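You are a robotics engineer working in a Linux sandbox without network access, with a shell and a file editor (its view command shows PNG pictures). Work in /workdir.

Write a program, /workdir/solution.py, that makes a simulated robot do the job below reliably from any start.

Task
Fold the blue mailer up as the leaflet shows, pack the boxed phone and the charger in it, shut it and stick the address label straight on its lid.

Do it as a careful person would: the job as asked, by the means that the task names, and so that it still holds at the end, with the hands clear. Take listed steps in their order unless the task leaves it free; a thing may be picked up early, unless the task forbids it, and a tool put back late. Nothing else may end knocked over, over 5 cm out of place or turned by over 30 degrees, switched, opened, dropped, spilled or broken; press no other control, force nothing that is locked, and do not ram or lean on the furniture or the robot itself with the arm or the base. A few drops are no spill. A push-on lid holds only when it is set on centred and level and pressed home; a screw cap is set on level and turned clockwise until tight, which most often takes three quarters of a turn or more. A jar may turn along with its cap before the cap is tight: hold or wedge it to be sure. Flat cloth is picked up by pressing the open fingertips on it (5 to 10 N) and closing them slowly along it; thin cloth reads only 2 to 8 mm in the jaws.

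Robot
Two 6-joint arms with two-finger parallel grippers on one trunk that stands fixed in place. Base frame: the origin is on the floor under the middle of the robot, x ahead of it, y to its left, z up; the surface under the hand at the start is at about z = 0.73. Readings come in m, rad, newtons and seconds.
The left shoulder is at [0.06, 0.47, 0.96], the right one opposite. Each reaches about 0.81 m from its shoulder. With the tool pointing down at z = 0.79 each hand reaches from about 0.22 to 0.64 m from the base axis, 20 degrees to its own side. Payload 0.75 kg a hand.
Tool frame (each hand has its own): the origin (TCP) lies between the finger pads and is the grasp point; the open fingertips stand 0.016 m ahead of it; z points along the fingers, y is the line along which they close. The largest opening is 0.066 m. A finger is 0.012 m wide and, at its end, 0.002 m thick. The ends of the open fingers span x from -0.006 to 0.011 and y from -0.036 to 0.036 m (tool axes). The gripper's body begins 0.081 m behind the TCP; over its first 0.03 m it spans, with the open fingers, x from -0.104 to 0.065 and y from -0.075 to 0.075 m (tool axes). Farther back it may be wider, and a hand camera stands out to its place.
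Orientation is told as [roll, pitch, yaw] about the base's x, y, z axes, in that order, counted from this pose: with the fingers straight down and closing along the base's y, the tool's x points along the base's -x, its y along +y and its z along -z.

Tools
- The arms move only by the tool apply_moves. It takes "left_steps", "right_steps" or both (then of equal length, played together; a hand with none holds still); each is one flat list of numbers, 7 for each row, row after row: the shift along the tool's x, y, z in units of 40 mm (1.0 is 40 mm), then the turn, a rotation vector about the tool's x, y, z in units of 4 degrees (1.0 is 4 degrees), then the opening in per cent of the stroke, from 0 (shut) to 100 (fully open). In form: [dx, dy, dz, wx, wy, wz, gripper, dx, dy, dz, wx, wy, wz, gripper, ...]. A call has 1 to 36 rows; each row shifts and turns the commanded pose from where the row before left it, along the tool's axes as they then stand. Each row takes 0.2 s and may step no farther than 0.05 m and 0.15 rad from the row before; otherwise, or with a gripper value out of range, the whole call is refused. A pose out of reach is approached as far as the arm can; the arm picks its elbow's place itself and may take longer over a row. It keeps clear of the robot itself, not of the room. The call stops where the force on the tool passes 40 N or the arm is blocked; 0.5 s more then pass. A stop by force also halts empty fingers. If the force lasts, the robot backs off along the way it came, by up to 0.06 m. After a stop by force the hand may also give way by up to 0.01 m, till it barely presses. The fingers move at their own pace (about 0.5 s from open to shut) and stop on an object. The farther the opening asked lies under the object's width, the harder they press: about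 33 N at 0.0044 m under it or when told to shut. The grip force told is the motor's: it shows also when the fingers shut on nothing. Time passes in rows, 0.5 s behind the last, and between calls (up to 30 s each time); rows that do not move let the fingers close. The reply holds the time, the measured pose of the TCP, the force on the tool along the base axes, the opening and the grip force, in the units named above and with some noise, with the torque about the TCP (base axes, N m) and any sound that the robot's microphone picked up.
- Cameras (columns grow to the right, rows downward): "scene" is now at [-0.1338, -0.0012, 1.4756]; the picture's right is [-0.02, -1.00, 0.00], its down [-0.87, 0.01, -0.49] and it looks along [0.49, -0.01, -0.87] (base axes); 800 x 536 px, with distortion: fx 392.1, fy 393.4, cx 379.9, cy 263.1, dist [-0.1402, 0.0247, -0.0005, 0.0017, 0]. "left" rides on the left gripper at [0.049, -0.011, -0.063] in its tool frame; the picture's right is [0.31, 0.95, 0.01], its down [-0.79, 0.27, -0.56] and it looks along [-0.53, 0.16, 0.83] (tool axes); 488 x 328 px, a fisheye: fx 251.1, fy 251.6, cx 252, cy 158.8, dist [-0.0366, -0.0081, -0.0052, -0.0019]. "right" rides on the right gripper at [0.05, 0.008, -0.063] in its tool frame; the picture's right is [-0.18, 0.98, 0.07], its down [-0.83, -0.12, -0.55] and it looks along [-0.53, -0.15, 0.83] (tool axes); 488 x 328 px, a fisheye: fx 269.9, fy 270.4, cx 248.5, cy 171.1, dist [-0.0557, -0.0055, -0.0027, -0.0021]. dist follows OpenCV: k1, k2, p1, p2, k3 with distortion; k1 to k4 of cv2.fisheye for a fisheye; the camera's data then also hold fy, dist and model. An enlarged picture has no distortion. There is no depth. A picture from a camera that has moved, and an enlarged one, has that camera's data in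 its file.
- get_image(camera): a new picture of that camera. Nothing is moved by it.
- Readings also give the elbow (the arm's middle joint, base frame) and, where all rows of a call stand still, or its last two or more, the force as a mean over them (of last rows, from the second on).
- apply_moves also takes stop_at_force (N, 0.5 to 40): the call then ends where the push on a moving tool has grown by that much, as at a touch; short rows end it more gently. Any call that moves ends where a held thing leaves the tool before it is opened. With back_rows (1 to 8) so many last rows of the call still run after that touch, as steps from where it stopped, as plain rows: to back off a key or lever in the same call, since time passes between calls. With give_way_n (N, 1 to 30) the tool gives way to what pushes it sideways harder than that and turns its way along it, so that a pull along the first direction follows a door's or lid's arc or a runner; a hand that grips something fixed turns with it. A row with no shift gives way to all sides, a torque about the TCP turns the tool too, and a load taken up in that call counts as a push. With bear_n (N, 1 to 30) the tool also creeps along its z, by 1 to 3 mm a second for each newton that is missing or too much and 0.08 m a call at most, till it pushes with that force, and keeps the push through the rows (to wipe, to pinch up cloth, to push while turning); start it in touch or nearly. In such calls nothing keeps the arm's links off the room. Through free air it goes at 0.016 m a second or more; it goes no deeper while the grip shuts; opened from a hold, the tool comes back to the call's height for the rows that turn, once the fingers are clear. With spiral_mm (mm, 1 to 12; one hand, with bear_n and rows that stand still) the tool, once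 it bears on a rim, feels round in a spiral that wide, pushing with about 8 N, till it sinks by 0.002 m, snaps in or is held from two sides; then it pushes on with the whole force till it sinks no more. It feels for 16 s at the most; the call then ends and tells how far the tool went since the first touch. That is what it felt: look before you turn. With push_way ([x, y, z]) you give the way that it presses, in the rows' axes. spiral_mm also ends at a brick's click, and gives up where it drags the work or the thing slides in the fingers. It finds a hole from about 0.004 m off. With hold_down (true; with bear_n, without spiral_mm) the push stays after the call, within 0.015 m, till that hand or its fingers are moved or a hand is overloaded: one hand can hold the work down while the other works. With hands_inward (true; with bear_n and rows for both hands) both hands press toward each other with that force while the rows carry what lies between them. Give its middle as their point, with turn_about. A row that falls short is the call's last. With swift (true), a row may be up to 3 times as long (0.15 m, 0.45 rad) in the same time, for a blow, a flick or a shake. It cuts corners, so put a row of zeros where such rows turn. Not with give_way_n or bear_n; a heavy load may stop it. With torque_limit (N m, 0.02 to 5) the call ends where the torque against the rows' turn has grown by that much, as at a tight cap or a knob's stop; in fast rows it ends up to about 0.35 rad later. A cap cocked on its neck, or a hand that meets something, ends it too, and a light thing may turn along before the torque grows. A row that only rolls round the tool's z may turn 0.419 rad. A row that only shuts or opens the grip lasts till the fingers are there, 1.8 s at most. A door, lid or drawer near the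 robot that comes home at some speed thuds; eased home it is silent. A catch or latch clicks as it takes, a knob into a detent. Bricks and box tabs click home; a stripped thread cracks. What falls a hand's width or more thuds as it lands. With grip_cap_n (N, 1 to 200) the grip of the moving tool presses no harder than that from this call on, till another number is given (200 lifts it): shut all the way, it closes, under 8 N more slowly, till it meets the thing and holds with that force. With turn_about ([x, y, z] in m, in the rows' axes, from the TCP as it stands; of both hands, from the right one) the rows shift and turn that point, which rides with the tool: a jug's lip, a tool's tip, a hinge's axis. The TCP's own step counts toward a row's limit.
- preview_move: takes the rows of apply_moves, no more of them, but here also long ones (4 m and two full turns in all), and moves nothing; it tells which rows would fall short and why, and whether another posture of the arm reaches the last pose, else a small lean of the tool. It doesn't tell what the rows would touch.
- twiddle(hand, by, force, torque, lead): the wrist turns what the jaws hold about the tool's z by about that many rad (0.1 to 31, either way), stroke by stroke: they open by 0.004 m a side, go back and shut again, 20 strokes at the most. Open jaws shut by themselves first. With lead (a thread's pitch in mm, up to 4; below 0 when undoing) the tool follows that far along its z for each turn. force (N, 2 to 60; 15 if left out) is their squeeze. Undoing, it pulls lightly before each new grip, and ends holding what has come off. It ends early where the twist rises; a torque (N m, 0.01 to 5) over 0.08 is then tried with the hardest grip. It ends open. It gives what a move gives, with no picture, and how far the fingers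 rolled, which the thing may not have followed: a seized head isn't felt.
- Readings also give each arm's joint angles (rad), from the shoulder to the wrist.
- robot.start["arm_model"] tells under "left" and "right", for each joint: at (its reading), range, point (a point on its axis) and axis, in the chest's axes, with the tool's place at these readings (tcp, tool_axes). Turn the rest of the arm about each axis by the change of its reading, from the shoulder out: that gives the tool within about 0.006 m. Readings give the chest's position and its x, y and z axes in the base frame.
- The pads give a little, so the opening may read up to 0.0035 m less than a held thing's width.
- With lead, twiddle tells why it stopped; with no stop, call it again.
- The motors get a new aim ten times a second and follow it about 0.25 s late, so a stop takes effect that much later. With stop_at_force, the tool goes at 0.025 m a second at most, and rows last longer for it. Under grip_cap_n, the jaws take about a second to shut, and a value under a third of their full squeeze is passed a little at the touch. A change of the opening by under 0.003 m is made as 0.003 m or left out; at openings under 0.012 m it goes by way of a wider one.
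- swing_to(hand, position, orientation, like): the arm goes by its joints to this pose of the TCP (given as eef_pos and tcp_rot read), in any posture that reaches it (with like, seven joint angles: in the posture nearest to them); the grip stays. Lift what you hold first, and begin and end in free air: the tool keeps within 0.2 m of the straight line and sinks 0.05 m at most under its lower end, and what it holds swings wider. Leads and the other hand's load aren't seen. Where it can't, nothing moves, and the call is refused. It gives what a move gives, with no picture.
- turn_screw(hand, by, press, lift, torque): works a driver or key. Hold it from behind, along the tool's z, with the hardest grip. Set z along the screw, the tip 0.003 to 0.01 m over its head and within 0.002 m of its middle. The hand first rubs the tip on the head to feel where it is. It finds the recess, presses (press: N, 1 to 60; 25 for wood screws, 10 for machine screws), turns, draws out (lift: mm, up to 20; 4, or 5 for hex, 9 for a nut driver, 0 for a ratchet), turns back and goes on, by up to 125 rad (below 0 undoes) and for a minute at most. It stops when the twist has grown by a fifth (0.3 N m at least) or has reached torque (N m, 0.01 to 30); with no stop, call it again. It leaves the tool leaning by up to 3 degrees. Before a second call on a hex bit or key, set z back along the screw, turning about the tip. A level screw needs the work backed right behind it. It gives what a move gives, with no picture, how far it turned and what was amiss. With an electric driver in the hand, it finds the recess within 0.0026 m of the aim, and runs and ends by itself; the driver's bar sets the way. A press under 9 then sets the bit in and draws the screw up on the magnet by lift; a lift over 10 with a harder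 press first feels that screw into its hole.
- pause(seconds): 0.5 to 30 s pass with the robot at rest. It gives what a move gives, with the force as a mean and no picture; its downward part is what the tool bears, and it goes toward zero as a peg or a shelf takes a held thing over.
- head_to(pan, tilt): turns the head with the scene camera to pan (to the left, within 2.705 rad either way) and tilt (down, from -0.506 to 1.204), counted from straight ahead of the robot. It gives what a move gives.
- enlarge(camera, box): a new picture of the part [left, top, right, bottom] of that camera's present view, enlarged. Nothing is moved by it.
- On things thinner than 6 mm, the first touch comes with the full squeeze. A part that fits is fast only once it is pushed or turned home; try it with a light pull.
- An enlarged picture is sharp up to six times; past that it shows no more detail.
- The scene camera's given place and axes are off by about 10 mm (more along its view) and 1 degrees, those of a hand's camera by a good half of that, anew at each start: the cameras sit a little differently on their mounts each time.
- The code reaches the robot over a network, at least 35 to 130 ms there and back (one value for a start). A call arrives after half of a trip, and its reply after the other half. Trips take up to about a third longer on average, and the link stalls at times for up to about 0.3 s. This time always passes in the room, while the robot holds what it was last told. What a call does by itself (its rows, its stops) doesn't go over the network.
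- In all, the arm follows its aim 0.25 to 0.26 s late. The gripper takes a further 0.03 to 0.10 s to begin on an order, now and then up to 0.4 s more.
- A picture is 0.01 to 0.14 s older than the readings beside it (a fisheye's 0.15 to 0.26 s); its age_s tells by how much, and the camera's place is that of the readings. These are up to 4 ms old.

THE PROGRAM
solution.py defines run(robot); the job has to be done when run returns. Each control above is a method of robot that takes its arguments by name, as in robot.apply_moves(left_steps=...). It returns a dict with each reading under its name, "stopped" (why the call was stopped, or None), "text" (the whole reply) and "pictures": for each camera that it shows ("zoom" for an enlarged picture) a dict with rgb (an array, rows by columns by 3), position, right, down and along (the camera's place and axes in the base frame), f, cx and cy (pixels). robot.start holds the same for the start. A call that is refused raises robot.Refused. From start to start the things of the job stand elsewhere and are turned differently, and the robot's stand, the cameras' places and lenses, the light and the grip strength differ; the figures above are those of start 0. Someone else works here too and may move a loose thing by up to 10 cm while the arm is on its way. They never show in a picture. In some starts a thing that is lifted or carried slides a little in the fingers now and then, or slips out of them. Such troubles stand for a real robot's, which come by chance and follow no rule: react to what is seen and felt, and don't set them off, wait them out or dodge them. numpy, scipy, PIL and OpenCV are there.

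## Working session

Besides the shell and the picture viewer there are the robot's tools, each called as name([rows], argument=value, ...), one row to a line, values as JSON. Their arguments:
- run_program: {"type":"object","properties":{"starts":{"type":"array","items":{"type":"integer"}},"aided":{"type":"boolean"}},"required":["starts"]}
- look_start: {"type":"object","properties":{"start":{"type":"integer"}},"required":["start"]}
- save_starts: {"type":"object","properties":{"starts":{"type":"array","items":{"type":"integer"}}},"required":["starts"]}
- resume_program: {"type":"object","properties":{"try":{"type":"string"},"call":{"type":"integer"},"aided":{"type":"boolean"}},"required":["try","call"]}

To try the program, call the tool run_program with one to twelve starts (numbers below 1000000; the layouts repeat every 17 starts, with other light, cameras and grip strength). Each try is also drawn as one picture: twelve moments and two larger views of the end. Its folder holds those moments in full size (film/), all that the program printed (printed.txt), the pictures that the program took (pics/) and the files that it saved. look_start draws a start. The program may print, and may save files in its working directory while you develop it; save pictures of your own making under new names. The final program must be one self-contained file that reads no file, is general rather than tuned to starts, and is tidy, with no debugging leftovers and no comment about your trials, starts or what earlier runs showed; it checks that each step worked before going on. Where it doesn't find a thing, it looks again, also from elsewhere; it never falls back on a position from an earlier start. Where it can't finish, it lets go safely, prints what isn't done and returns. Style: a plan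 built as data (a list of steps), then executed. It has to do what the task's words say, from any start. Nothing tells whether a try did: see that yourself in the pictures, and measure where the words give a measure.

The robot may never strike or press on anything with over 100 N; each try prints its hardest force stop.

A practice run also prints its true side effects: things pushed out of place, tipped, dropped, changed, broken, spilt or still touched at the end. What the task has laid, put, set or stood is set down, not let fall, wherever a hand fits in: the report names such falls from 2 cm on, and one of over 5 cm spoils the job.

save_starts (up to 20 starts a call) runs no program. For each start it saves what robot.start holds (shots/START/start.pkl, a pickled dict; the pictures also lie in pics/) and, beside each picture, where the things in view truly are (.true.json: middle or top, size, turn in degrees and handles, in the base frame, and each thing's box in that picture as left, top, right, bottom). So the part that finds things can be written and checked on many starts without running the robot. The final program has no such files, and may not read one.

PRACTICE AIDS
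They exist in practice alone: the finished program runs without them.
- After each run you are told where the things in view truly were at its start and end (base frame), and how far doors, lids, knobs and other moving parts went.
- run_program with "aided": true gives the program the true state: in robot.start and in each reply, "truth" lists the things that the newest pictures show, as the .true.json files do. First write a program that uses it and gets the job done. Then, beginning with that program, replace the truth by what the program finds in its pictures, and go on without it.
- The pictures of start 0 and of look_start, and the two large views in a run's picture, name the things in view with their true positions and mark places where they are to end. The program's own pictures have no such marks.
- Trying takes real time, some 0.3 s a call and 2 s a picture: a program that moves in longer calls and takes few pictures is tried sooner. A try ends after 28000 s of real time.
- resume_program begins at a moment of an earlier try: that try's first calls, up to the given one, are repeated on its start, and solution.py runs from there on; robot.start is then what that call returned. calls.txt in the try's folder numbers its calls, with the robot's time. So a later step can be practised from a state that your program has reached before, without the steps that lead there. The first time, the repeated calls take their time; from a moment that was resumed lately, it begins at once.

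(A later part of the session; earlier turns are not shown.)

run_program(starts=[1,2,6,7,8,9,11,16,0,5,10,15], aided=true)

```text
start 1: the program ran to its end; ended at 1181 s after 439 calls; force stops 0; side effects: none; picture: runs/074_start1/film.png
truly, at the start (base frame, m): blue mailer middle [0.324, -0.037, 0.734], turned -94.0 degrees; boxed phone middle [0.395, 0.352, 0.741], turned -53.0 degrees; blue mailer inside top [0.328, -0.037, 0.736], turned -94.0 degrees; charger middle [0.27, 0.309, 0.742], turned -124.0 degrees; address label middle [0.507, -0.308, 0.808], turned -49.0 degrees; blue mailer front wall middle [0.244, -0.031, 0.734], turned to 0.0 degrees (shut 90.0, open 0.0); blue mailer right front ear middle [0.238, -0.144, 0.734], turned to -0.0 degrees (shut 90.0, open 0.0); blue mailer right outer wall middle [0.317, -0.159, 0.734], turned to -0.0 degrees (shut 90.0, open 0.0); blue mailer back wall middle [0.405, -0.042, 0.734], turned to -0.0 degrees (shut 90.0, open 0.0); blue mailer right wall top middle [0.314, -0.192, 0.734], turned to -0.0 degrees (shut 90.0, open 0.0); blue mailer left front ear middle [0.252, 0.081, 0.734], turned to -0.0 degrees (shut 90.0, open 0.0); blue mailer right back ear middle [0.397, -0.154, 0.734], turned to 0.0 degrees (shut 90.0, open 0.0); blue mailer left wall top middle [0.334, 0.119, 0.734], turned to -0.0 degrees (shut 90.0, open 0.0); blue mailer left inner wall middle [0.336, 0.151, 0.734], turned to -0.0 degrees (shut 90.0, open 0.0); blue mailer left outer wall middle [0.332, 0.086, 0.734], turned to -0.0 degrees (shut 90.0, open 0.0); blue mailer right inner wall middle [0.312, -0.224, 0.734], turned to -0.0 degrees (shut 90.0, open 0.0)
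truly, at the end (base frame, m): blue mailer middle [0.367, 0.053, 0.734], turned -94.0 degrees; charger middle [0.366, 0.048, 0.762], turned 87.0 degrees; address label middle [0.368, 0.033, 0.793], turned -92.0 degrees; blue mailer left wall top middle [0.373, 0.143, 0.793], turned to 91.1 degrees (shut 90.0, open 0.0); blue mailer right wall top middle [0.361, -0.037, 0.793], turned to 92.7 degrees (shut 90.0, open 0.0); blue mailer left outer wall middle [0.373, 0.146, 0.764], turned to 89.5 degrees (shut 90.0, open 0.0); blue mailer left front ear middle [0.344, 0.145, 0.763], turned to 89.4 degrees (shut 90.0, open 0.0); blue mailer right outer wall middle [0.36, -0.04, 0.764], turned to 89.5 degrees (shut 90.0, open 0.0); blue mailer left inner wall middle [0.373, 0.139, 0.765], turned to 88.2 degrees (shut 90.0, open 0.0); blue mailer left lid wing middle [0.373, 0.135, 0.77], turned to 89.7 degrees (shut 90.0, open 0.0); blue mailer right front ear middle [0.331, -0.035, 0.763], turned to 89.5 degrees (shut 90.0, open 0.0); blue mailer right lid wing middle [0.362, -0.029, 0.77], turned to 89.5 degrees (shut 90.0, open 0.0); blue mailer right inner wall middle [0.361, -0.033, 0.765], turned to 86.6 degrees (shut 90.0, open 0.0); blue mailer lid middle [0.367, 0.053, 0.791], turned to 91.5 degrees (shut 90.0, open 0.0); blue mailer front wall middle [0.315, 0.056, 0.764], turned to 89.3 degrees (shut 90.0, open 0.0); blue mailer tuck flap middle [0.318, 0.056, 0.763], turned to 88.1 degrees (shut 90.0, open 0.0)
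truly, parts that move: blue mailer front wall turns from 90 (shut) to 0 (open) degrees: 0 at the start, 0 to 141.7 on the way, 89.3 at the end; blue mailer right front ear turns from 90 (shut) to 0 (open) degrees: -0 at the start, -14.3 to 167.9 on the way, 89.5 at the end; blue mailer right outer wall turns from 90 (shut) to 0 (open) degrees: -0 at the start, -0 to 90.5 on the way, 89.5 at the end; blue mailer back wall turns from 90 (shut) to 0 (open) degrees: -0 at the start, -0 to 108.8 on the way, 91.2 at the end; blue mailer right wall top turns from 90 (shut) to 0 (open) degrees: -0 at the start, -0 to 94.4 on the way, 92.7 at the end; blue mailer left front ear turns from 90 (shut) to 0 (open) degrees: -0 at the start, -14.3 to 168.2 on the way, 89.4 at the end; blue mailer right back ear turns from 90 (shut) to 0 (open) degrees: 0 at the start, -1.3 to 167.2 on the way, 89.6 at the end; blue mailer left wall top turns from 90 (shut) to 0 (open) degrees: -0 at the start, -0 to 99.3 on the way, 91.1 at the end

start 2: the program ran to its end; ended at 1145 s after 424 calls; force stops 0; side effects: none; picture: runs/074_start2/film.png
truly, at the start (base frame, m): blue mailer middle [0.351, -0.075, 0.733], turned -105.0 degrees; boxed phone middle [0.492, 0.336, 0.74], turned -8.0 degrees; blue mailer inside top [0.354, -0.076, 0.735], turned -105.0 degrees; charger middle [0.286, 0.322, 0.741], turned -132.0 degrees; address label middle [0.458, -0.342, 0.807], turned -114.0 degrees; blue mailer right outer wall middle [0.318, -0.194, 0.733], turned to -0.0 degrees (shut 90.0, open 0.0); blue mailer front wall middle [0.273, -0.054, 0.733], turned to 0.0 degrees (shut 90.0, open 0.0); blue mailer right front ear middle [0.244, -0.163, 0.733],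 turned to -0.0 degrees (shut 90.0, open 0.0); blue mailer back wall middle [0.429, -0.096, 0.733], turned to -0.0 degrees (shut 90.0, open 0.0); blue mailer right back ear middle [0.398, -0.204, 0.733], turned to 0.0 degrees (shut 90.0, open 0.0); blue mailer right wall top middle [0.31, -0.225, 0.733], turned to -0.0 degrees (shut 90.0, open 0.0); blue mailer right inner wall middle [0.301, -0.256, 0.733], turned to -0.0 degrees (shut 90.0, open 0.0); blue mailer left inner wall middle [0.4, 0.106, 0.733], turned to -0.0 degrees (shut 90.0, open 0.0); blue mailer right lid wing middle [0.478, -0.217, 0.733], turned to 0.0 degrees (shut 90.0, open 0.0); blue mailer lid middle [0.505, -0.117, 0.733], turned to -0.0 degrees (shut 90.0, open 0.0); blue mailer left outer wall middle [0.383, 0.044, 0.733], turned to -0.0 degrees (shut 90.0, open 0.0)
truly, at the end (base frame, m): blue mailer middle [0.35, 0.032, 0.733], turned -86.0 degrees; boxed phone middle [0.348, 0.032, 0.743], turned -87.0 degrees; blue mailer inside top [0.354, 0.032, 0.735], turned -86.0 degrees; charger middle [0.351, 0.027, 0.761], turned 93.0 degrees; address label middle [0.458, -0.342, 0.807], turned -114.0 degrees; blue mailer left lid wing middle [0.422, 0.14, 0.834], turned to -2.7 degrees (shut 90.0, open 0.0); blue mailer left wall top middle [0.343, 0.122, 0.792], turned to 91.9 degrees (shut 90.0, open 0.0); blue mailer right wall top middle [0.356, -0.058, 0.792], turned to 88.9 degrees (shut 90.0, open 0.0); blue mailer right lid wing middle [0.415, -0.043, 0.846], turned to 96.4 degrees (shut 90.0, open 0.0); blue mailer left outer wall middle [0.343, 0.125, 0.763], turned to 89.6 degrees (shut 90.0, open 0.0); blue mailer right outer wall middle [0.356, -0.062, 0.763], turned to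 89.6 degrees (shut 90.0, open 0.0); blue mailer right front ear middle [0.327, -0.06, 0.762], turned to 90.0 degrees (shut 90.0, open 0.0); blue mailer left inner wall middle [0.344, 0.118, 0.763], turned to 87.4 degrees (shut 90.0, open 0.0); blue mailer right inner wall middle [0.356, -0.054, 0.764], turned to 90.4 degrees (shut 90.0, open 0.0); blue mailer left front ear middle [0.314, 0.119, 0.762], turned to 90.0 degrees (shut 90.0, open 0.0); blue mailer left back ear middle [0.372, 0.123, 0.761], turned to 90.0 degrees (shut 90.0, open 0.0)
truly, parts that move: blue mailer right outer wall turns from 90 (shut) to 0 (open) degrees: -0 at the start, -0.1 to 90.4 on the way, 89.6 at the end; blue mailer front wall turns from 90 (shut) to 0 (open) degrees: 0 at the start, 0 to 140.3 on the way, 89.4 at the end; blue mailer right front ear turns from 90 (shut) to 0 (open) degrees: -0 at the start, -11.5 to 166.3 on the way, 90 at the end; blue mailer back wall turns from 90 (shut) to 0 (open) degrees: -0 at the start, -0 to 109 on the way, 89.8 at the end; blue mailer right back ear turns from 90 (shut) to 0 (open) degrees: 0 at the start, -1.2 to 165.5 on the way, 90 at the end; blue mailer right wall top turns from 90 (shut) to 0 (open) degrees: -0 at the start, -0 to 91.1 on the way, 88.9 at the end; blue mailer right inner wall turns from 90 (shut) to 0 (open) degrees: -0 at the start, -0 to 110.6 on the way, 90.4 at the end; blue mailer left inner wall turns from 90 (shut) to 0 (open) degrees: -0 at the start, -0 to 110.8 on the way, 87.4 at the end

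start 6: the program ran to its end; ended at 1199 s after 434 calls; force stops 0; side effects: none; picture: runs/074_start6/film.png
truly, at the start (base frame, m): blue mailer middle [0.334, -0.061, 0.733], turned -82.0 degrees; boxed phone middle [0.45, 0.225, 0.74], turned 155.0 degrees; blue mailer inside top [0.338, -0.061, 0.735], turned -82.0 degrees; charger middle [0.332, 0.326, 0.74], turned 97.0 degrees; address label middle [0.45, -0.358, 0.807], turned -115.0 degrees; blue mailer right back ear middle [0.429, -0.161, 0.733], turned to 0.0 degrees (shut 90.0, open 0.0); blue mailer right outer wall middle [0.352, -0.183, 0.733], turned to -0.0 degrees (shut 90.0, open 0.0); blue mailer back wall middle [0.414, -0.049, 0.733], turned to -0.0 degrees (shut 90.0, open 0.0); blue mailer right wall top middle [0.357, -0.215, 0.733], turned to -0.0 degrees (shut 90.0, open 0.0); blue mailer right lid wing middle [0.508, -0.14, 0.733], turned to 0.0 degrees (shut 90.0, open 0.0); blue mailer right inner wall middle [0.362, -0.247, 0.733], turned to -0.0 degrees (shut 90.0, open 0.0); blue mailer lid middle [0.493, -0.038, 0.733], turned to -0.0 degrees (shut 90.0, open 0.0); blue mailer right front ear middle [0.272, -0.184, 0.733], turned to -0.0 degrees (shut 90.0, open 0.0); blue mailer front wall middle [0.254, -0.073, 0.733], turned to 0.0 degrees (shut 90.0, open 0.0); blue mailer left back ear middle [0.396, 0.062, 0.733], turned to 0.0 degrees (shut 90.0, open 0.0); blue mailer tuck flap middle [0.568, -0.027, 0.733], turned to -0.0 degrees (shut 90.0, open 0.0)
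truly, at the end (base frame, m): blue mailer middle [0.368, 0.031, 0.733], turned -95.0 degrees; charger middle [0.366, 0.03, 0.76], turned 84.0 degrees; address label middle [0.361, 0.012, 0.791], turned -94.0 degrees; blue mailer right wall top middle [0.361, -0.059, 0.792], turned to 92.4 degrees (shut 90.0, open 0.0); blue mailer left wall top middle [0.375, 0.121, 0.792], turned to 89.7 degrees (shut 90.0, open 0.0); blue mailer right outer wall middle [0.36, -0.062, 0.763], turned to 89.5 degrees (shut 90.0, open 0.0); blue mailer left outer wall middle [0.375, 0.125, 0.763], turned to 89.5 degrees (shut 90.0, open 0.0); blue mailer right front ear middle [0.331, -0.056, 0.762], turned to 89.5 degrees (shut 90.0, open 0.0); blue mailer left front ear middle [0.346, 0.123, 0.762], turned to 89.4 degrees (shut 90.0, open 0.0); blue mailer right lid wing middle [0.362, -0.051, 0.769], turned to 89.0 degrees (shut 90.0, open 0.0); blue mailer right inner wall middle [0.361, -0.055, 0.763], turned to 86.9 degrees (shut 90.0, open 0.0); blue mailer left inner wall middle [0.375, 0.117, 0.764], turned to 89.6 degrees (shut 90.0, open 0.0); blue mailer left lid wing middle [0.375, 0.113, 0.769], turned to 89.8 degrees (shut 90.0, open 0.0); small grey plug middle [0.485, 0.39, 0.736], turned -73.0 degrees; grey lead middle [0.351, 0.435, 0.734]; blue mailer lid middle [0.368, 0.031, 0.79], turned to 91.5 degrees (shut 90.0, open 0.0)
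truly, parts that move: blue mailer right back ear turns from 90 (shut) to 0 (open) degrees: 0 at the start, -1.3 to 164.8 on the way, 89.5 at the end; blue mailer right outer wall turns from 90 (shut) to 0 (open) degrees: -0 at the start, -0 to 90.4 on the way, 89.5 at the end; blue mailer back wall turns from 90 (shut) to 0 (open) degrees: -0 at the start, -0 to 110.3 on the way, 91.1 at the end; blue mailer right wall top turns from 90 (shut) to 0 (open) degrees: -0 at the start, -0 to 96.4 on the way, 92.4 at the end; blue mailer right lid wing turns from 90 (shut) to 0 (open) degrees: 0 at the start, -0.1 to 153 on the way, 89 at the end; blue mailer right inner wall turns from 90 (shut) to 0 (open) degrees: -0 at the start, -0 to 110.4 on the way, 86.9 at the end; blue mailer lid turns from 90 (shut) to 0 (open) degrees: -0 at the start, -71.1 to 91.5 on the way, 91.5 at the end; blue mailer right front ear turns from 90 (shut) to 0 (open) degrees: -0 at the start, -18 to 165.1 on the way, 89.5 at the end

start 7: the program ran to its end; ended at 283 s after 127 calls; force stops 2, the hardest at 44 N; side effects: post box is still touched; picture: runs/074_start7/film.png
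truly, at the start (base frame, m): blue mailer middle [0.326, -0.028, 0.729], turned -94.0 degrees; boxed phone middle [0.386, 0.406, 0.736], turned -134.0 degrees; blue mailer inside top [0.33, -0.028, 0.73], turned -94.0 degrees; charger middle [0.543, 0.123, 0.736], turned 65.0 degrees; address label middle [0.442, -0.308, 0.803], turned -83.0 degrees; blue mailer left inner wall middle [0.338, 0.16, 0.729], turned to -0.0 degrees (shut 90.0, open 0.0); blue mailer left wall top middle [0.336, 0.128, 0.729], turned to -0.0 degrees (shut 90.0, open 0.0); blue mailer right outer wall middle [0.319, -0.15, 0.729], turned to -0.0 degrees (shut 90.0, open 0.0); blue mailer left outer wall middle [0.334, 0.095, 0.729], turned to -0.0 degrees (shut 90.0, open 0.0); blue mailer right wall top middle [0.317, -0.183, 0.729], turned to -0.0 degrees (shut 90.0, open 0.0); blue mailer right back ear middle [0.399, -0.145, 0.729], turned to 0.0 degrees (shut 90.0, open 0.0); blue mailer right front ear middle [0.24, -0.135, 0.729], turned to -0.0 degrees (shut 90.0, open 0.0); blue mailer left front ear middle [0.254, 0.09, 0.729], turned to -0.0 degrees (shut 90.0, open 0.0); blue mailer right inner wall middle [0.315, -0.215, 0.729], turned to -0.0 degrees (shut 90.0, open 0.0); blue mailer back wall middle [0.407, -0.033, 0.729], turned to -0.0 degrees (shut 90.0, open 0.0); blue mailer left back ear middle [0.413, 0.08, 0.729], turned to 0.0 degrees (shut 90.0, open 0.0)
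truly, at the end (base frame, m): blue mailer middle [0.366, 0.051, 0.73], turned -89.0 degrees; boxed phone middle [0.516, 0.376, 0.736], turned -134.0 degrees; blue mailer inside top [0.37, 0.052, 0.732], turned -89.0 degrees; charger middle [0.549, 0.243, 0.736], turned 66.0 degrees; address label middle [0.442, -0.308, 0.803], turned -83.0 degrees; blue mailer front wall middle [0.285, 0.05, 0.736], turned to 11.0 degrees (shut 90.0, open 0.0); blue mailer left front ear middle [0.285, 0.162, 0.737], turned to 1.1 degrees (shut 90.0, open 0.0); blue mailer left outer wall middle [0.363, 0.174, 0.732], turned to 0.0 degrees (shut 90.0, open 0.0); blue mailer left wall top middle [0.363, 0.207, 0.732], turned to 0.2 degrees (shut 90.0, open 0.0); blue mailer back wall middle [0.436, 0.052, 0.753], turned to 51.0 degrees (shut 90.0, open 0.0); blue mailer left back ear middle [0.433, 0.165, 0.753], turned to 0.1 degrees (shut 90.0, open 0.0); blue mailer right inner wall middle [0.369, -0.136, 0.729], turned to -0.0 degrees (shut 90.0, open 0.0); blue mailer left inner wall middle [0.362, 0.239, 0.732], turned to -0.0 degrees (shut 90.0, open 0.0); blue mailer right wall top middle [0.368, -0.104, 0.729], turned to 0.2 degrees (shut 90.0, open 0.0); blue mailer right front ear middle [0.288, -0.062, 0.734], turned to 0.1 degrees (shut 90.0, open 0.0); blue mailer right outer wall middle [0.368, -0.072, 0.729], turned to 0.7 degrees (shut 90.0, open 0.0)
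truly, parts that move: blue mailer left inner wall turns from 90 (shut) to 0 (open) degrees: -0 at the start, -0 to -0 on the way, -0 at the end; blue mailer left wall top turns from 90 (shut) to 0 (open) degrees: -0 at the start, -0 to 0.2 on the way, 0.2 at the end; blue mailer right outer wall turns from 90 (shut) to 0 (open) degrees: -0 at the start, -0 to 0.7 on the way, 0.7 at the end; blue mailer left outer wall turns from 90 (shut) to 0 (open) degrees: -0 at the start, -0 to 0.8 on the way, 0 at the end; blue mailer right wall top turns from 90 (shut) to 0 (open) degrees: -0 at the start, -0 to 0.2 on the way, 0.2 at the end; blue mailer right back ear turns from 90 (shut) to 0 (open) degrees: 0 at the start, 0 to 0 on the way, 0 at the end; blue mailer right front ear turns from 90 (shut) to 0 (open) degrees: -0 at the start, -0 to 0.1 on the way, 0.1 at the end; blue mailer left front ear turns from 90 (shut) to 0 (open) degrees: -0 at the start, -0 to 1.2 on the way, 1.1 at the end

start 8: the program ran to its end; ended at 1150 s after 423 calls; force stops 0; side effects: none; picture: runs/074_start8/film.png
truly, at the start (base frame, m): blue mailer middle [0.338, 0.002, 0.728], turned -83.0 degrees; boxed phone middle [0.522, 0.42, 0.735], turned -39.0 degrees; blue mailer inside top [0.342, 0.002, 0.73], turned -83.0 degrees; charger middle [0.52, 0.267, 0.736], turned -76.0 degrees; address label middle [0.505, -0.302, 0.802], turned -90.0 degrees; blue mailer left inner wall middle [0.315, 0.188, 0.728], turned to -0.0 degrees (shut 90.0, open 0.0); blue mailer left wall top middle [0.319, 0.156, 0.728], turned to -0.0 degrees (shut 90.0, open 0.0); blue mailer left outer wall middle [0.323, 0.124, 0.728], turned to -0.0 degrees (shut 90.0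, open 0.0); blue mailer left back ear middle [0.403, 0.123, 0.728], turned to 0.0 degrees (shut 90.0, open 0.0); blue mailer left lid wing middle [0.484, 0.124, 0.728], turned to 0.0 degrees (shut 90.0, open 0.0); blue mailer left front ear middle [0.245, 0.103, 0.728], turned to -0.0 degrees (shut 90.0, open 0.0); blue mailer back wall middle [0.418, 0.012, 0.728], turned to -0.0 degrees (shut 90.0, open 0.0); blue mailer right front ear middle [0.273, -0.12, 0.728], turned to -0.0 degrees (shut 90.0, open 0.0); blue mailer front wall middle [0.258, -0.008, 0.728], turned to 0.0 degrees (shut 90.0, open 0.0); blue mailer right outer wall middle [0.353, -0.12, 0.728], turned to -0.0 degrees (shut 90.0, open 0.0); blue mailer lid middle [0.497, 0.021, 0.728], turned to -0.0 degrees (shut 90.0, open 0.0)
truly, at the end (base frame, m): blue mailer middle [0.343, 0.079, 0.728], turned -88.0 degrees; boxed phone middle [0.339, 0.078, 0.738], turned -88.0 degrees; blue mailer inside top [0.346, 0.079, 0.73], turned -88.0 degrees; charger middle [0.339, 0.076, 0.756], turned -88.0 degrees; address label middle [0.505, -0.302, 0.802], turned -90.0 degrees; blue mailer left lid wing middle [0.412, 0.184, 0.833], turned to -2.7 degrees (shut 90.0, open 0.0); blue mailer left wall top middle [0.34, 0.169, 0.788], turned to 88.7 degrees (shut 90.0, open 0.0); blue mailer right lid wing middle [0.397, -0.001, 0.842], turned to 90.7 degrees (shut 90.0, open 0.0); blue mailer right wall top middle [0.345, -0.012, 0.788], turned to 88.0 degrees (shut 90.0, open 0.0); blue mailer left outer wall middle [0.339, 0.172, 0.758], turned to 89.6 degrees (shut 90.0, open 0.0); blue mailer right outer wall middle [0.346, -0.015, 0.758], turned to 89.6 degrees (shut 90.0, open 0.0); blue mailer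 left inner wall middle [0.34, 0.165, 0.759], turned to 90.6 degrees (shut 90.0, open 0.0); blue mailer right front ear middle [0.316, -0.012, 0.757], turned to 90.0 degrees (shut 90.0, open 0.0); blue mailer left front ear middle [0.31, 0.167, 0.757], turned to 90.0 degrees (shut 90.0, open 0.0); blue mailer right inner wall middle [0.345, -0.008, 0.759], turned to 91.3 degrees (shut 90.0, open 0.0); blue mailer left back ear middle [0.369, 0.169, 0.757], turned to 90.0 degrees (shut 90.0, open 0.0)
truly, parts that move: blue mailer left inner wall turns from 90 (shut) to 0 (open) degrees: -0 at the start, -0 to 110.5 on the way, 90.6 at the end; blue mailer left wall top turns from 90 (shut) to 0 (open) degrees: -0 at the start, -0 to 99.6 on the way, 88.7 at the end; blue mailer left outer wall turns from 90 (shut) to 0 (open) degrees: -0 at the start, -0.4 to 90.4 on the way, 89.6 at the end; blue mailer left back ear turns from 90 (shut) to 0 (open) degrees: 0 at the start, -5.6 to 166.3 on the way, 90 at the end; blue mailer left lid wing turns from 90 (shut) to 0 (open) degrees: 0 at the start, -16.7 to 38.9 on the way, -2.7 at the end; blue mailer left front ear turns from 90 (shut) to 0 (open) degrees: -0 at the start, -14.7 to 164.6 on the way, 90 at the end; blue mailer back wall turns from 90 (shut) to 0 (open) degrees: -0 at the start, -0 to 105.8 on the way, 89.7 at the end; blue mailer right front ear turns from 90 (shut) to 0 (open) degrees: -0 at the start, -14.7 to 167.3 on the way, 90 at the end

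start 9: the program ran to its end; ended at 1196 s after 447 calls; force stops 0; side effects: none; picture: runs/074_start9/film.png
truly, at the start (base frame, m): blue mailer middle [0.308, 0.054, 0.722], turned -89.0 degrees; boxed phone middle [0.594, 0.256, 0.729], turned 140.0 degrees; blue mailer inside top [0.312, 0.054, 0.723], turned -89.0 degrees; charger middle [0.467, 0.295, 0.729], turned -113.0 degrees; address label middle [0.512, -0.209, 0.796], turned -77.0 degrees; blue mailer left inner wall middle [0.304, 0.241, 0.722], turned to -0.0 degrees (shut 90.0, open 0.0); blue mailer left wall top middle [0.305, 0.209, 0.722], turned to -0.0 degrees (shut 90.0, open 0.0); blue mailer left outer wall middle [0.306, 0.177, 0.722], turned to -0.0 degrees (shut 90.0, open 0.0); blue mailer left back ear middle [0.385, 0.168, 0.722], turned to 0.0 degrees (shut 90.0, open 0.0); blue mailer right outer wall middle [0.311, -0.069, 0.722], turned to -0.0 degrees (shut 90.0, open 0.0); blue mailer right wall top middle [0.312, -0.102, 0.722], turned to -0.0 degrees (shut 90.0, open 0.0); blue mailer right front ear middle [0.231, -0.061, 0.722], turned to -0.0 degrees (shut 90.0, open 0.0); blue mailer right inner wall middle [0.313, -0.134, 0.722], turned to -0.0 degrees (shut 90.0, open 0.0); blue mailer left front ear middle [0.226, 0.164, 0.722], turned to -0.0 degrees (shut 90.0, open 0.0); blue mailer right back ear middle [0.39, -0.057, 0.722], turned to 0.0 degrees (shut 90.0, open 0.0); blue mailer left lid wing middle [0.467, 0.161, 0.722], turned to 0.0 degrees (shut 90.0, open 0.0)
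truly, at the end (base frame, m): blue mailer middle [0.373, -0.033, 0.722], turned -95.0 degrees; charger middle [0.373, -0.028, 0.749], turned -94.0 degrees; address label middle [0.37, -0.052, 0.78], turned -93.0 degrees; blue mailer right wall top middle [0.366, -0.123, 0.781], turned to 91.9 degrees (shut 90.0, open 0.0); blue mailer left wall top middle [0.38, 0.057, 0.781], turned to 94.2 degrees (shut 90.0, open 0.0); blue mailer right outer wall middle [0.366, -0.126, 0.752], turned to 89.5 degrees (shut 90.0, open 0.0); blue mailer left outer wall middle [0.38, 0.06, 0.752], turned to 89.6 degrees (shut 90.0, open 0.0); blue mailer right front ear middle [0.337, -0.121, 0.75], turned to 89.4 degrees (shut 90.0, open 0.0); blue mailer left front ear middle [0.351, 0.059, 0.75], turned to 89.4 degrees (shut 90.0, open 0.0); blue mailer right lid wing middle [0.368, -0.115, 0.757], turned to 89.0 degrees (shut 90.0, open 0.0); blue mailer right inner wall middle [0.366, -0.119, 0.752], turned to 87.4 degrees (shut 90.0, open 0.0); blue mailer left lid wing middle [0.381, 0.049, 0.757], turned to 89.0 degrees (shut 90.0, open 0.0); blue mailer left inner wall middle [0.38, 0.053, 0.752], turned to 85.1 degrees (shut 90.0, open 0.0); blue mailer lid middle [0.373, -0.033, 0.778], turned to 91.5 degrees (shut 90.0, open 0.0); label feeder middle [0.556, -0.198, 0.758], turned -77.0 degrees; blue mailer front wall middle [0.321, -0.029, 0.751], turned to 89.3 degrees (shut 90.0, open 0.0)
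truly, parts that move: blue mailer left inner wall turns from 90 (shut) to 0 (open) degrees: -0 at the start, -0 to 110.5 on the way, 85.1 at the end; blue mailer left wall top turns from 90 (shut) to 0 (open) degrees: -0 at the start, -0 to 99.6 on the way, 94.2 at the end; blue mailer left outer wall turns from 90 (shut) to 0 (open) degrees: -0 at the start, -0 to 90.4 on the way, 89.6 at the end; blue mailer left back ear turns from 90 (shut) to 0 (open) degrees: 0 at the start, -9.5 to 164.6 on the way, 89.5 at the end; blue mailer right outer wall turns from 90 (shut) to 0 (open) degrees: -0 at the start, -0 to 90.4 on the way, 89.5 at the end; blue mailer right wall top turns from 90 (shut) to 0 (open) degrees: -0 at the start, -0 to 94.3 on the way, 91.9 at the end; blue mailer right front ear turns from 90 (shut) to 0 (open) degrees: -0 at the start, -16.9 to 170.5 on the way, 89.4 at the end; blue mailer right inner wall turns from 90 (shut) to 0 (open) degrees: -0 at the start, -0 to 110.7 on the way, 87.4 at the end

start 11: the program ran to its end; ended at 1199 s after 440 calls; force stops 0; side effects: none; picture: runs/074_start11/film.png
truly, at the start (base frame, m): blue mailer middle [0.313, 0.065, 0.732], turned -102.0 degrees; boxed phone middle [0.544, 0.259, 0.739], turned 43.0 degrees; blue mailer inside top [0.317, 0.064, 0.734], turned -102.0 degrees; charger middle [0.281, 0.327, 0.739], turned 111.0 degrees; address label middle [0.354, -0.286, 0.806], turned -66.0 degrees; blue mailer right back ear middle [0.367, -0.062, 0.732], turned to 0.0 degrees (shut 90.0, open 0.0); blue mailer right outer wall middle [0.287, -0.055, 0.732], turned to -0.0 degrees (shut 90.0, open 0.0); blue mailer right wall top middle [0.28, -0.087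, 0.732], turned to -0.0 degrees (shut 90.0, open 0.0); blue mailer right lid wing middle [0.448, -0.07, 0.732], turned to 0.0 degrees (shut 90.0, open 0.0); blue mailer right inner wall middle [0.273, -0.118, 0.732], turned to -0.0 degrees (shut 90.0, open 0.0); blue mailer back wall middle [0.392, 0.048, 0.732], turned to -0.0 degrees (shut 90.0, open 0.0); blue mailer right front ear middle [0.211, -0.027, 0.732], turned to -0.0 degrees (shut 90.0, open 0.0); blue mailer lid middle [0.47, 0.031, 0.732], turned to -0.0 degrees (shut 90.0, open 0.0); label feeder middle [0.395, -0.267, 0.768], turned -66.0 degrees; blue mailer front wall middle [0.234, 0.083, 0.732], turned to 0.0 degrees (shut 90.0, open 0.0); blue mailer left wall top middle [0.347, 0.217, 0.732], turned to -0.0 degrees (shut 90.0, open 0.0)
truly, at the end (base frame, m): blue mailer middle [0.384, 0.101, 0.732], turned -90.0 degrees; blue mailer inside top [0.388, 0.101, 0.734], turned -90.0 degrees; charger middle [0.382, 0.1, 0.759], turned 90.0 degrees; address label middle [0.389, 0.085, 0.791], turned -88.0 degrees; blue mailer right wall top middle [0.384, 0.01, 0.791], turned to 92.7 degrees (shut 90.0, open 0.0); blue mailer left wall top middle [0.384, 0.191, 0.792], turned to 85.1 degrees (shut 90.0, open 0.0); blue mailer right outer wall middle [0.384, 0.007, 0.762], turned to 89.5 degrees (shut 90.0, open 0.0); blue mailer right front ear middle [0.354, 0.011, 0.761], turned to 89.4 degrees (shut 90.0, open 0.0); blue mailer right inner wall middle [0.384, 0.014, 0.762], turned to 86.6 degrees (shut 90.0, open 0.0); blue mailer left outer wall middle [0.384, 0.194, 0.762], turned to 89.5 degrees (shut 90.0, open 0.0); blue mailer right lid wing middle [0.385, 0.02, 0.767], turned to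 93.0 degrees (shut 90.0, open 0.0); blue mailer left front ear middle [0.355, 0.191, 0.761], turned to 89.4 degrees (shut 90.0, open 0.0); blue mailer left inner wall middle [0.384, 0.187, 0.763], turned to 94.1 degrees (shut 90.0, open 0.0); blue mailer left lid wing middle [0.386, 0.182, 0.767], turned to 92.1 degrees (shut 90.0, open 0.0); label feeder middle [0.395, -0.267, 0.768], turned -66.0 degrees; blue mailer lid middle [0.384, 0.101, 0.789], turned to 91.5 degrees (shut 90.0, open 0.0)
truly, parts that move: blue mailer right back ear turns from 90 (shut) to 0 (open) degrees: 0 at the start, -1.1 to 170 on the way, 89.6 at the end; blue mailer right outer wall turns from 90 (shut) to 0 (open) degrees: -0 at the start, -0 to 90.4 on the way, 89.5 at the end; blue mailer right wall top turns from 90 (shut) to 0 (open) degrees: -0 at the start, -0 to 94.2 on the way, 92.7 at the end; blue mailer right lid wing turns from 90 (shut) to 0 (open) degrees: 0 at the start, -0.2 to 160.9 on the way, 93 at the end; blue mailer right inner wall turns from 90 (shut) to 0 (open) degrees: -0 at the start, -0 to 110.9 on the way, 86.6 at the end; blue mailer back wall turns from 90 (shut) to 0 (open) degrees: -0 at the start, -0 to 110.2 on the way, 91.2 at the end; blue mailer right front ear turns from 90 (shut) to 0 (open) degrees: -0 at the start, -13.4 to 169.5 on the way, 89.4 at the end; blue mailer lid turns from 90 (shut) to 0 (open) degrees: -0 at the start, -71.4 to 91.5 on the way, 91.5 at the end

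start 16: the program ran to its end; ended at 1247 s after 456 calls; force stops 0; side effects: none; picture: runs/074_start16/film.png
truly, at the start (base frame, m): blue mailer middle [0.358, -0.077, 0.733], turned -79.0 degrees; boxed phone middle [0.452, 0.228, 0.74], turned -19.0 degrees; blue mailer inside top [0.362, -0.077, 0.734], turned -79.0 degrees; charger middle [0.345, 0.27, 0.74], turned -2.0 degrees; address label middle [0.513, -0.297, 0.806], turned -102.0 degrees; blue mailer left inner wall middle [0.322, 0.107, 0.733], turned to -0.0 degrees (shut 90.0, open 0.0); blue mailer right front ear middle [0.302, -0.203, 0.733], turned to -0.0 degrees (shut 90.0, open 0.0); blue mailer left wall top middle [0.328, 0.076, 0.733], turned to -0.0 degrees (shut 90.0, open 0.0); blue mailer front wall middle [0.279, -0.093, 0.733], turned to 0.0 degrees (shut 90.0, open 0.0); blue mailer right outer wall middle [0.382, -0.198, 0.733], turned to -0.0 degrees (shut 90.0, open 0.0); blue mailer left back ear middle [0.415, 0.048, 0.733], turned to 0.0 degrees (shut 90.0, open 0.0); blue mailer right wall top middle [0.388, -0.23, 0.733], turned to -0.0 degrees (shut 90.0, open 0.0); blue mailer left outer wall middle [0.335, 0.043, 0.733], turned to -0.0 degrees (shut 90.0, open 0.0); blue mailer right inner wall middle [0.394, -0.262, 0.733], turned to -0.0 degrees (shut 90.0, open 0.0); blue mailer right back ear middle [0.458, -0.172, 0.733], turned to 0.0 degrees (shut 90.0, open 0.0); blue mailer left lid wing middle [0.496, 0.055, 0.733], turned to 0.0 degrees (shut 90.0, open 0.0)
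truly, at the end (base frame, m): blue mailer middle [0.369, 0.064, 0.733], turned -93.0 degrees; charger middle [0.367, 0.058, 0.76], turned -93.0 degrees; address label middle [0.366, 0.044, 0.791], turned -92.0 degrees; blue mailer left wall top middle [0.374, 0.154, 0.791], turned to 94.4 degrees (shut 90.0, open 0.0); blue mailer right wall top middle [0.363, -0.026, 0.792], turned to 92.1 degrees (shut 90.0, open 0.0); blue mailer left outer wall middle [0.374, 0.158, 0.762], turned to 89.6 degrees (shut 90.0, open 0.0); blue mailer left front ear middle [0.345, 0.156, 0.761], turned to 89.4 degrees (shut 90.0, open 0.0); blue mailer left lid wing middle [0.375, 0.146, 0.768], turned to 89.0 degrees (shut 90.0, open 0.0); blue mailer left inner wall middle [0.374, 0.15, 0.762], turned to 84.9 degrees (shut 90.0, open 0.0); blue mailer right outer wall middle [0.363, -0.029, 0.762], turned to 89.5 degrees (shut 90.0, open 0.0); blue mailer right front ear middle [0.334, -0.024, 0.761], turned to 89.4 degrees (shut 90.0, open 0.0); blue mailer right inner wall middle [0.364, -0.022, 0.763], turned to 87.2 degrees (shut 90.0, open 0.0); blue mailer right lid wing middle [0.365, -0.017, 0.768], turned to 90.8 degrees (shut 90.0, open 0.0); blue mailer lid middle [0.369, 0.064, 0.789], turned to 91.5 degrees (shut 90.0, open 0.0); blue mailer front wall middle [0.317, 0.067, 0.762], turned to 89.3 degrees (shut 90.0, open 0.0); blue mailer tuck flap middle [0.32, 0.067, 0.761], turned to 88.1 degrees (shut 90.0, open 0.0)
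truly, parts that move: blue mailer left inner wall turns from 90 (shut) to 0 (open) degrees: -0 at the start, -0 to 110.4 on the way, 84.9 at the end; blue mailer right front ear turns from 90 (shut) to 0 (open) degrees: -0 at the start, -17.2 to 164.6 on the way, 89.4 at the end; blue mailer left wall top turns from 90 (shut) to 0 (open) degrees: -0 at the start, -0 to 99.3 on the way, 94.4 at the end; blue mailer front wall turns from 90 (shut) to 0 (open) degrees: 0 at the start, 0 to 142.5 on the way, 89.3 at the end; blue mailer right outer wall turns from 90 (shut) to 0 (open) degrees: -0 at the start, -0 to 90.4 on the way, 89.5 at the end; blue mailer left back ear turns from 90 (shut) to 0 (open) degrees: 0 at the start, -8.2 to 168.8 on the way, 89.5 at the end; blue mailer right wall top turns from 90 (shut) to 0 (open) degrees: -0 at the start, -0 to 94.7 on the way, 92.1 at the end; blue mailer left outer wall turns from 90 (shut) to 0 (open) degrees: -0 at the start, -0 to 90.5 on the way, 89.6 at the end

start 0: the program ran to its end; ended at 1330 s after 476 calls; force stops 0; side effects: none; picture: runs/074_start0/film.png
truly, at the start (base frame, m): blue mailer middle [0.317, -0.063, 0.732], turned -87.0 degrees; boxed phone middle [0.469, 0.3, 0.739], turned -59.0 degrees; blue mailer inside top [0.321, -0.062, 0.733], turned -87.0 degrees; charger middle [0.259, 0.244, 0.738], turned 174.0 degrees; address label middle [0.404, -0.347, 0.805], turned -83.0 degrees; blue mailer right back ear middle [0.403, -0.17, 0.732], turned to 0.0 degrees (shut 90.0, open 0.0); blue mailer right outer wall middle [0.324, -0.185, 0.732], turned to -0.0 degrees (shut 90.0, open 0.0); blue mailer right wall top middle [0.326, -0.218, 0.732],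 turned to -0.0 degrees (shut 90.0, open 0.0); blue mailer right inner wall middle [0.328, -0.25, 0.732], turned to -0.0 degrees (shut 90.0, open 0.0); blue mailer right lid wing middle [0.484, -0.157, 0.732], turned to 0.0 degrees (shut 90.0, open 0.0); blue mailer back wall middle [0.398, -0.058, 0.732], turned to -0.0 degrees (shut 90.0, open 0.0); label feeder middle [0.449, -0.342, 0.768], turned -83.0 degrees; blue mailer left inner wall middle [0.306, 0.125, 0.732], turned to -0.0 degrees (shut 90.0, open 0.0); blue mailer right front ear middle [0.244, -0.18, 0.732], turned to -0.0 degrees (shut 90.0, open 0.0); blue mailer lid middle [0.477, -0.053, 0.732], turned to -0.0 degrees (shut 90.0, open 0.0); blue mailer left wall top middle [0.308, 0.093, 0.732], turned to -0.0 degrees (shut 90.0, open 0.0)
truly, at the end (base frame, m): blue mailer middle [0.343, 0.01, 0.732], turned -88.0 degrees; boxed phone middle [0.34, 0.01, 0.742], turned -90.0 degrees; blue mailer inside top [0.347, 0.011, 0.733], turned -88.0 degrees; charger middle [0.339, 0.008, 0.758], turned 90.0 degrees; address label middle [0.404, -0.347, 0.805], turned -83.0 degrees; blue mailer left lid wing middle [0.421, 0.116, 0.831], turned to -4.6 degrees (shut 90.0, open 0.0); blue mailer left wall top middle [0.34, 0.101, 0.791], turned to 93.0 degrees (shut 90.0, open 0.0); blue mailer right wall top middle [0.345, -0.08, 0.791], turned to 90.6 degrees (shut 90.0, open 0.0); blue mailer right lid wing middle [0.407, -0.066, 0.844], turned to 100.1 degrees (shut 90.0, open 0.0); blue mailer left outer wall middle [0.34, 0.104, 0.761], turned to 89.6 degrees (shut 90.0, open 0.0); blue mailer right outer wall middle [0.345, -0.083, 0.761], turned to 89.6 degrees (shut 90.0, open 0.0); blue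 mailer right front ear middle [0.316, -0.08, 0.76], turned to 90.0 degrees (shut 90.0, open 0.0); blue mailer left inner wall middle [0.34, 0.097, 0.762], turned to 86.3 degrees (shut 90.0, open 0.0); blue mailer right inner wall middle [0.345, -0.076, 0.762], turned to 88.7 degrees (shut 90.0, open 0.0); blue mailer left back ear middle [0.369, 0.101, 0.76], turned to 90.0 degrees (shut 90.0, open 0.0); blue mailer left front ear middle [0.311, 0.1, 0.76], turned to 90.0 degrees (shut 90.0, open 0.0)
truly, parts that move: blue mailer right back ear turns from 90 (shut) to 0 (open) degrees: 0 at the start, -1.2 to 165.4 on the way, 90 at the end; blue mailer right outer wall turns from 90 (shut) to 0 (open) degrees: -0 at the start, -0 to 90.4 on the way, 89.6 at the end; blue mailer right wall top turns from 90 (shut) to 0 (open) degrees: -0 at the start, -0 to 94.7 on the way, 90.6 at the end; blue mailer right inner wall turns from 90 (shut) to 0 (open) degrees: -0 at the start, -0 to 111.4 on the way, 88.7 at the end; blue mailer right lid wing turns from 90 (shut) to 0 (open) degrees: 0 at the start, 0 to 172 on the way, 100.1 at the end; blue mailer back wall turns from 90 (shut) to 0 (open) degrees: -0 at the start, -0 to 139.6 on the way, 89.6 at the end; blue mailer left inner wall turns from 90 (shut) to 0 (open) degrees: -0 at the start, -0 to 110.9 on the way, 86.3 at the end; blue mailer right front ear turns from 90 (shut) to 0 (open) degrees: -0 at the start, -18 to 170.9 on the way, 90 at the end

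start 5: the program ran to its end; ended at 1276 s after 470 calls; force stops 0; side effects: none; picture: runs/074_start5/film.png
truly, at the start (base frame, m): blue mailer middle [0.294, 0.073, 0.732], turned -123.0 degrees; boxed phone middle [0.418, 0.439, 0.739], turned -101.0 degrees; blue mailer inside top [0.297, 0.071, 0.734], turned -123.0 degrees; charger middle [0.267, 0.32, 0.739], turned 128.0 degrees; address label middle [0.428, -0.215, 0.806], turned -114.0 degrees; blue mailer right outer wall middle [0.227, -0.031, 0.732], turned to -0.0 degrees (shut 90.0, open 0.0); blue mailer right back ear middle [0.3, -0.065, 0.732], turned to 0.0 degrees (shut 90.0, open 0.0); blue mailer back wall middle [0.362, 0.029, 0.732], turned to -0.0 degrees (shut 90.0, open 0.0); blue mailer right wall top middle [0.21, -0.059, 0.732], turned to -0.0 degrees (shut 90.0, open 0.0); blue mailer right front ear middle [0.166, 0.021, 0.732], turned to -0.0 degrees (shut 90.0, open 0.0); blue mailer right inner wall middle [0.192, -0.086, 0.732], turned to -0.0 degrees (shut 90.0, open 0.0); blue mailer front wall middle [0.226, 0.116, 0.732], turned to 0.0 degrees (shut 90.0, open 0.0); blue mailer right lid wing middle [0.373, -0.101, 0.732], turned to 0.0 degrees (shut 90.0, open 0.0); blue mailer lid middle [0.429, -0.014, 0.732], turned to -0.0 degrees (shut 90.0, open 0.0); blue mailer left back ear middle [0.421, 0.124, 0.732], turned to 0.0 degrees (shut 90.0, open 0.0); blue mailer left inner wall middle [0.395, 0.231, 0.732], turned to -0.0 degrees (shut 90.0, open 0.0)
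truly, at the end (base frame, m): blue mailer middle [0.367, 0.118, 0.732], turned -91.0 degrees; blue mailer inside top [0.371, 0.118, 0.734], turned -91.0 degrees; charger middle [0.367, 0.117, 0.759], turned 89.0 degrees; address label middle [0.368, 0.1, 0.791], turned -90.0 degrees; blue mailer right wall top middle [0.366, 0.027, 0.791], turned to 92.0 degrees (shut 90.0, open 0.0); blue mailer left wall top middle [0.369, 0.208, 0.791], turned to 88.2 degrees (shut 90.0, open 0.0); blue mailer right outer wall middle [0.366, 0.024, 0.762], turned to 89.6 degrees (shut 90.0, open 0.0); blue mailer right front ear middle [0.337, 0.028, 0.76], turned to 89.8 degrees (shut 90.0, open 0.0); blue mailer left outer wall middle [0.369, 0.211, 0.762], turned to 89.5 degrees (shut 90.0, open 0.0); blue mailer right inner wall middle [0.366, 0.031, 0.762], turned to 87.3 degrees (shut 90.0, open 0.0); blue mailer right lid wing middle [0.367, 0.036, 0.767], turned to 91.2 degrees (shut 90.0, open 0.0); blue mailer left front ear middle [0.34, 0.208, 0.76], turned to 89.4 degrees (shut 90.0, open 0.0); blue mailer left inner wall middle [0.369, 0.204, 0.763], turned to 91.1 degrees (shut 90.0, open 0.0); blue mailer left lid wing middle [0.37, 0.2, 0.767], turned to 89.4 degrees (shut 90.0, open 0.0); label feeder middle [0.469, -0.233, 0.768], turned -114.0 degrees; blue mailer lid middle [0.368, 0.118, 0.789], turned to 91.5 degrees (shut 90.0, open 0.0)
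truly, parts that move: blue mailer right outer wall turns from 90 (shut) to 0 (open) degrees: -0 at the start, -4.3 to 90.4 on the way, 89.6 at the end; blue mailer right back ear turns from 90 (shut) to 0 (open) degrees: 0 at the start, -4 to 164.9 on the way, 89.9 at the end; blue mailer back wall turns from 90 (shut) to 0 (open) degrees: -0 at the start, -0.2 to 139.6 on the way, 91.1 at the end; blue mailer right wall top turns from 90 (shut) to 0 (open) degrees: -0 at the start, -0.4 to 94.2 on the way, 92 at the end; blue mailer right front ear turns from 90 (shut) to 0 (open) degrees: -0 at the start, -7 to 171 on the way, 89.8 at the end; blue mailer right inner wall turns from 90 (shut) to 0 (open) degrees: -0 at the start, -0.5 to 110.9 on the way, 87.3 at the end; blue mailer front wall turns from 90 (shut) to 0 (open) degrees: 0 at the start, 0 to 138.2 on the way, 89.3 at the end; blue mailer right lid wing turns from 90 (shut) to 0 (open) degrees: 0 at the start, -1.4 to 157.7 on the way, 91.2 at the end

start 10: the program ran to its end; ended at 1273 s after 474 calls; force stops 1, the hardest at 41 N; side effects: none; picture: runs/074_start10/film.png
truly, at the start (base frame, m): blue mailer middle [0.269, 0.019, 0.732], turned -97.0 degrees; boxed phone middle [0.466, 0.292, 0.739], turned -149.0 degrees; blue mailer inside top [0.273, 0.019, 0.733], turned -97.0 degrees; charger middle [0.249, 0.375, 0.739], turned 146.0 degrees; address label middle [0.399, -0.221, 0.806], turned -109.0 degrees; blue mailer left inner wall middle [0.293, 0.206, 0.732], turned to -0.0 degrees (shut 90.0, open 0.0); blue mailer left wall top middle [0.289, 0.174, 0.732], turned to -0.0 degrees (shut 90.0, open 0.0); blue mailer right outer wall middle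 [0.253, -0.103, 0.732], turned to -0.0 degrees (shut 90.0, open 0.0); blue mailer right back ear middle [0.334, -0.102, 0.732], turned to 0.0 degrees (shut 90.0, open 0.0); blue mailer back wall middle [0.349, 0.009, 0.732], turned to -0.0 degrees (shut 90.0, open 0.0); blue mailer left outer wall middle [0.284, 0.141, 0.732], turned to -0.0 degrees (shut 90.0, open 0.0); blue mailer left back ear middle [0.362, 0.121, 0.732], turned to 0.0 degrees (shut 90.0, open 0.0); blue mailer right wall top middle [0.249, -0.135, 0.732], turned to -0.0 degrees (shut 90.0, open 0.0); blue mailer right front ear middle [0.176, -0.082, 0.732], turned to -0.0 degrees (shut 90.0, open 0.0); blue mailer front wall middle [0.189, 0.03, 0.732], turned to -0.0 degrees (shut 90.0, open 0.0); blue mailer right inner wall middle [0.245, -0.167, 0.732], turned to -0.0 degrees (shut 90.0, open 0.0)
truly, at the end (base frame, m): blue mailer middle [0.359, 0.124, 0.732], turned -91.0 degrees; blue mailer inside top [0.363, 0.124, 0.733], turned -91.0 degrees; charger middle [0.354, 0.121, 0.759], turned 90.0 degrees; address label middle [0.358, 0.102, 0.79], turned -89.0 degrees; blue mailer right wall top middle [0.358, 0.034, 0.791], turned to 86.7 degrees (shut 90.0, open 0.0); blue mailer left wall top middle [0.36, 0.214, 0.791], turned to 87.1 degrees (shut 90.0, open 0.0); blue mailer right outer wall middle [0.358, 0.03, 0.762], turned to 89.6 degrees (shut 90.0, open 0.0); blue mailer left outer wall middle [0.36, 0.217, 0.762], turned to 89.5 degrees (shut 90.0, open 0.0); blue mailer left front ear middle [0.331, 0.214, 0.76], turned to 89.4 degrees (shut 90.0, open 0.0); blue mailer right front ear middle [0.329, 0.034, 0.76], turned to 89.8 degrees (shut 90.0, open 0.0); blue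 mailer right inner wall middle [0.358, 0.038, 0.763], turned to 92.6 degrees (shut 90.0, open 0.0); blue mailer left inner wall middle [0.36, 0.21, 0.763], turned to 92.2 degrees (shut 90.0, open 0.0); blue mailer right lid wing middle [0.36, 0.042, 0.767], turned to 90.7 degrees (shut 90.0, open 0.0); blue mailer left lid wing middle [0.361, 0.206, 0.767], turned to 90.8 degrees (shut 90.0, open 0.0); label feeder middle [0.442, -0.236, 0.768], turned -109.0 degrees; grey lead middle [0.309, 0.511, 0.732]
truly, parts that move: blue mailer left inner wall turns from 90 (shut) to 0 (open) degrees: -0 at the start, -0 to 110.2 on the way, 92.2 at the end; blue mailer left wall top turns from 90 (shut) to 0 (open) degrees: -0 at the start, -0 to 99.2 on the way, 87.1 at the end; blue mailer right outer wall turns from 90 (shut) to 0 (open) degrees: -0 at the start, -0 to 90.5 on the way, 89.6 at the end; blue mailer right back ear turns from 90 (shut) to 0 (open) degrees: 0 at the start, -1.1 to 162.1 on the way, 89.7 at the end; blue mailer back wall turns from 90 (shut) to 0 (open) degrees: -0 at the start, -0 to 140.8 on the way, 91.2 at the end; blue mailer left outer wall turns from 90 (shut) to 0 (open) degrees: -0 at the start, -0 to 90.5 on the way, 89.5 at the end; blue mailer left back ear turns from 90 (shut) to 0 (open) degrees: 0 at the start, -9.6 to 170.9 on the way, 89.5 at the end; blue mailer right wall top turns from 90 (shut) to 0 (open) degrees: -0 at the start, -0 to 89.1 on the way, 86.7 at the end

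start 15: the program ran to its end; ended at 1224 s after 443 calls; force stops 0; side effects: none; picture: runs/074_start15/film.png
truly, at the start (base frame, m): blue mailer middle [0.374, -0.041, 0.73], turned -78.0 degrees; boxed phone middle [0.52, 0.188, 0.737], turned -27.0 degrees; blue mailer inside top [0.378, -0.04, 0.732], turned -78.0 degrees; charger middle [0.252, 0.354, 0.738], turned -23.0 degrees; address label middle [0.468, -0.375, 0.804], turned -114.0 degrees; blue mailer left inner wall middle [0.335, 0.143, 0.73], turned to -0.0 degrees (shut 90.0, open 0.0); blue mailer left wall top middle [0.342, 0.111, 0.73], turned to -0.0 degrees (shut 90.0, open 0.0); blue mailer left outer wall middle [0.349, 0.079, 0.73], turned to -0.0 degrees (shut 90.0, open 0.0); blue mailer right front ear middle [0.319, -0.168, 0.73], turned to -0.0 degrees (shut 90.0, open 0.0); blue mailer left back ear middle [0.429, 0.085, 0.73], turned to 0.0 degrees (shut 90.0, open 0.0); blue mailer right outer wall middle [0.399, -0.162, 0.73], turned to -0.0 degrees (shut 90.0, open 0.0); blue mailer front wall middle [0.295, -0.058, 0.73], turned to 0.0 degrees (shut 90.0, open 0.0); blue mailer right wall top middle [0.406, -0.194, 0.73], turned to -0.0 degrees (shut 90.0, open 0.0); blue mailer right inner wall middle [0.413, -0.225, 0.73], turned to -0.0 degrees (shut 90.0, open 0.0); blue mailer left lid wing middle [0.51, 0.093, 0.73], turned to 0.0 degrees (shut 90.0, open 0.0); blue mailer left front ear middle [0.273, 0.052, 0.73], turned to -0.0 degrees (shut 90.0, open 0.0)
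truly, at the end (base frame, m): blue mailer middle [0.378, 0.012, 0.73], turned -92.0 degrees; charger middle [0.377, 0.01, 0.758], turned -93.0 degrees; address label middle [0.373, -0.009, 0.789], turned -91.0 degrees; blue mailer left wall top middle [0.381, 0.102, 0.79], turned to 86.2 degrees (shut 90.0, open 0.0); blue mailer right wall top middle [0.374, -0.078, 0.789], turned to 90.7 degrees (shut 90.0, open 0.0); blue mailer left outer wall middle [0.381, 0.106, 0.76], turned to 89.5 degrees (shut 90.0, open 0.0); blue mailer left front ear middle [0.352, 0.103, 0.759], turned to 89.4 degrees (shut 90.0, open 0.0); blue mailer right outer wall middle [0.374, -0.081, 0.76], turned to 89.5 degrees (shut 90.0, open 0.0); blue mailer left inner wall middle [0.381, 0.098, 0.761], turned to 93.1 degrees (shut 90.0, open 0.0); blue mailer right front ear middle [0.345, -0.077, 0.759], turned to 89.4 degrees (shut 90.0, open 0.0); blue mailer left lid wing middle [0.382, 0.093, 0.766], turned to 92.1 degrees (shut 90.0, open 0.0); blue mailer right inner wall middle [0.374, -0.074, 0.761], turned to 88.6 degrees (shut 90.0, open 0.0); blue mailer right lid wing middle [0.376, -0.069, 0.766], turned to 92.0 degrees (shut 90.0, open 0.0); blue mailer lid middle [0.378, 0.012, 0.787], turned to 91.5 degrees (shut 90.0, open 0.0); grey lead middle [0.361, 0.418, 0.731]; blue mailer front wall middle [0.326, 0.014, 0.76], turned to 89.3 degrees (shut 90.0, open 0.0)
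truly, parts that move: blue mailer left inner wall turns from 90 (shut) to 0 (open) degrees: -0 at the start, -0 to 110.6 on the way, 93.1 at the end; blue mailer left wall top turns from 90 (shut) to 0 (open) degrees: -0 at the start, -0 to 99.2 on the way, 86.2 at the end; blue mailer left outer wall turns from 90 (shut) to 0 (open) degrees: -0 at the start, -0.1 to 90.5 on the way, 89.5 at the end; blue mailer right front ear turns from 90 (shut) to 0 (open) degrees: -0 at the start, -14.4 to 169.1 on the way, 89.4 at the end; blue mailer left back ear turns from 90 (shut) to 0 (open) degrees: 0 at the start, -6.6 to 168.5 on the way, 89.5 at the end; blue mailer right outer wall turns from 90 (shut) to 0 (open) degrees: -0 at the start, -0.1 to 90.3 on the way, 89.5 at the end; blue mailer front wall turns from 90 (shut) to 0 (open) degrees: 0 at the start, 0 to 141.7 on the way, 89.3 at the end; blue mailer right wall top turns from 90 (shut) to 0 (open) degrees: -0 at the start, -0 to 93.5 on the way, 90.7 at the end
```

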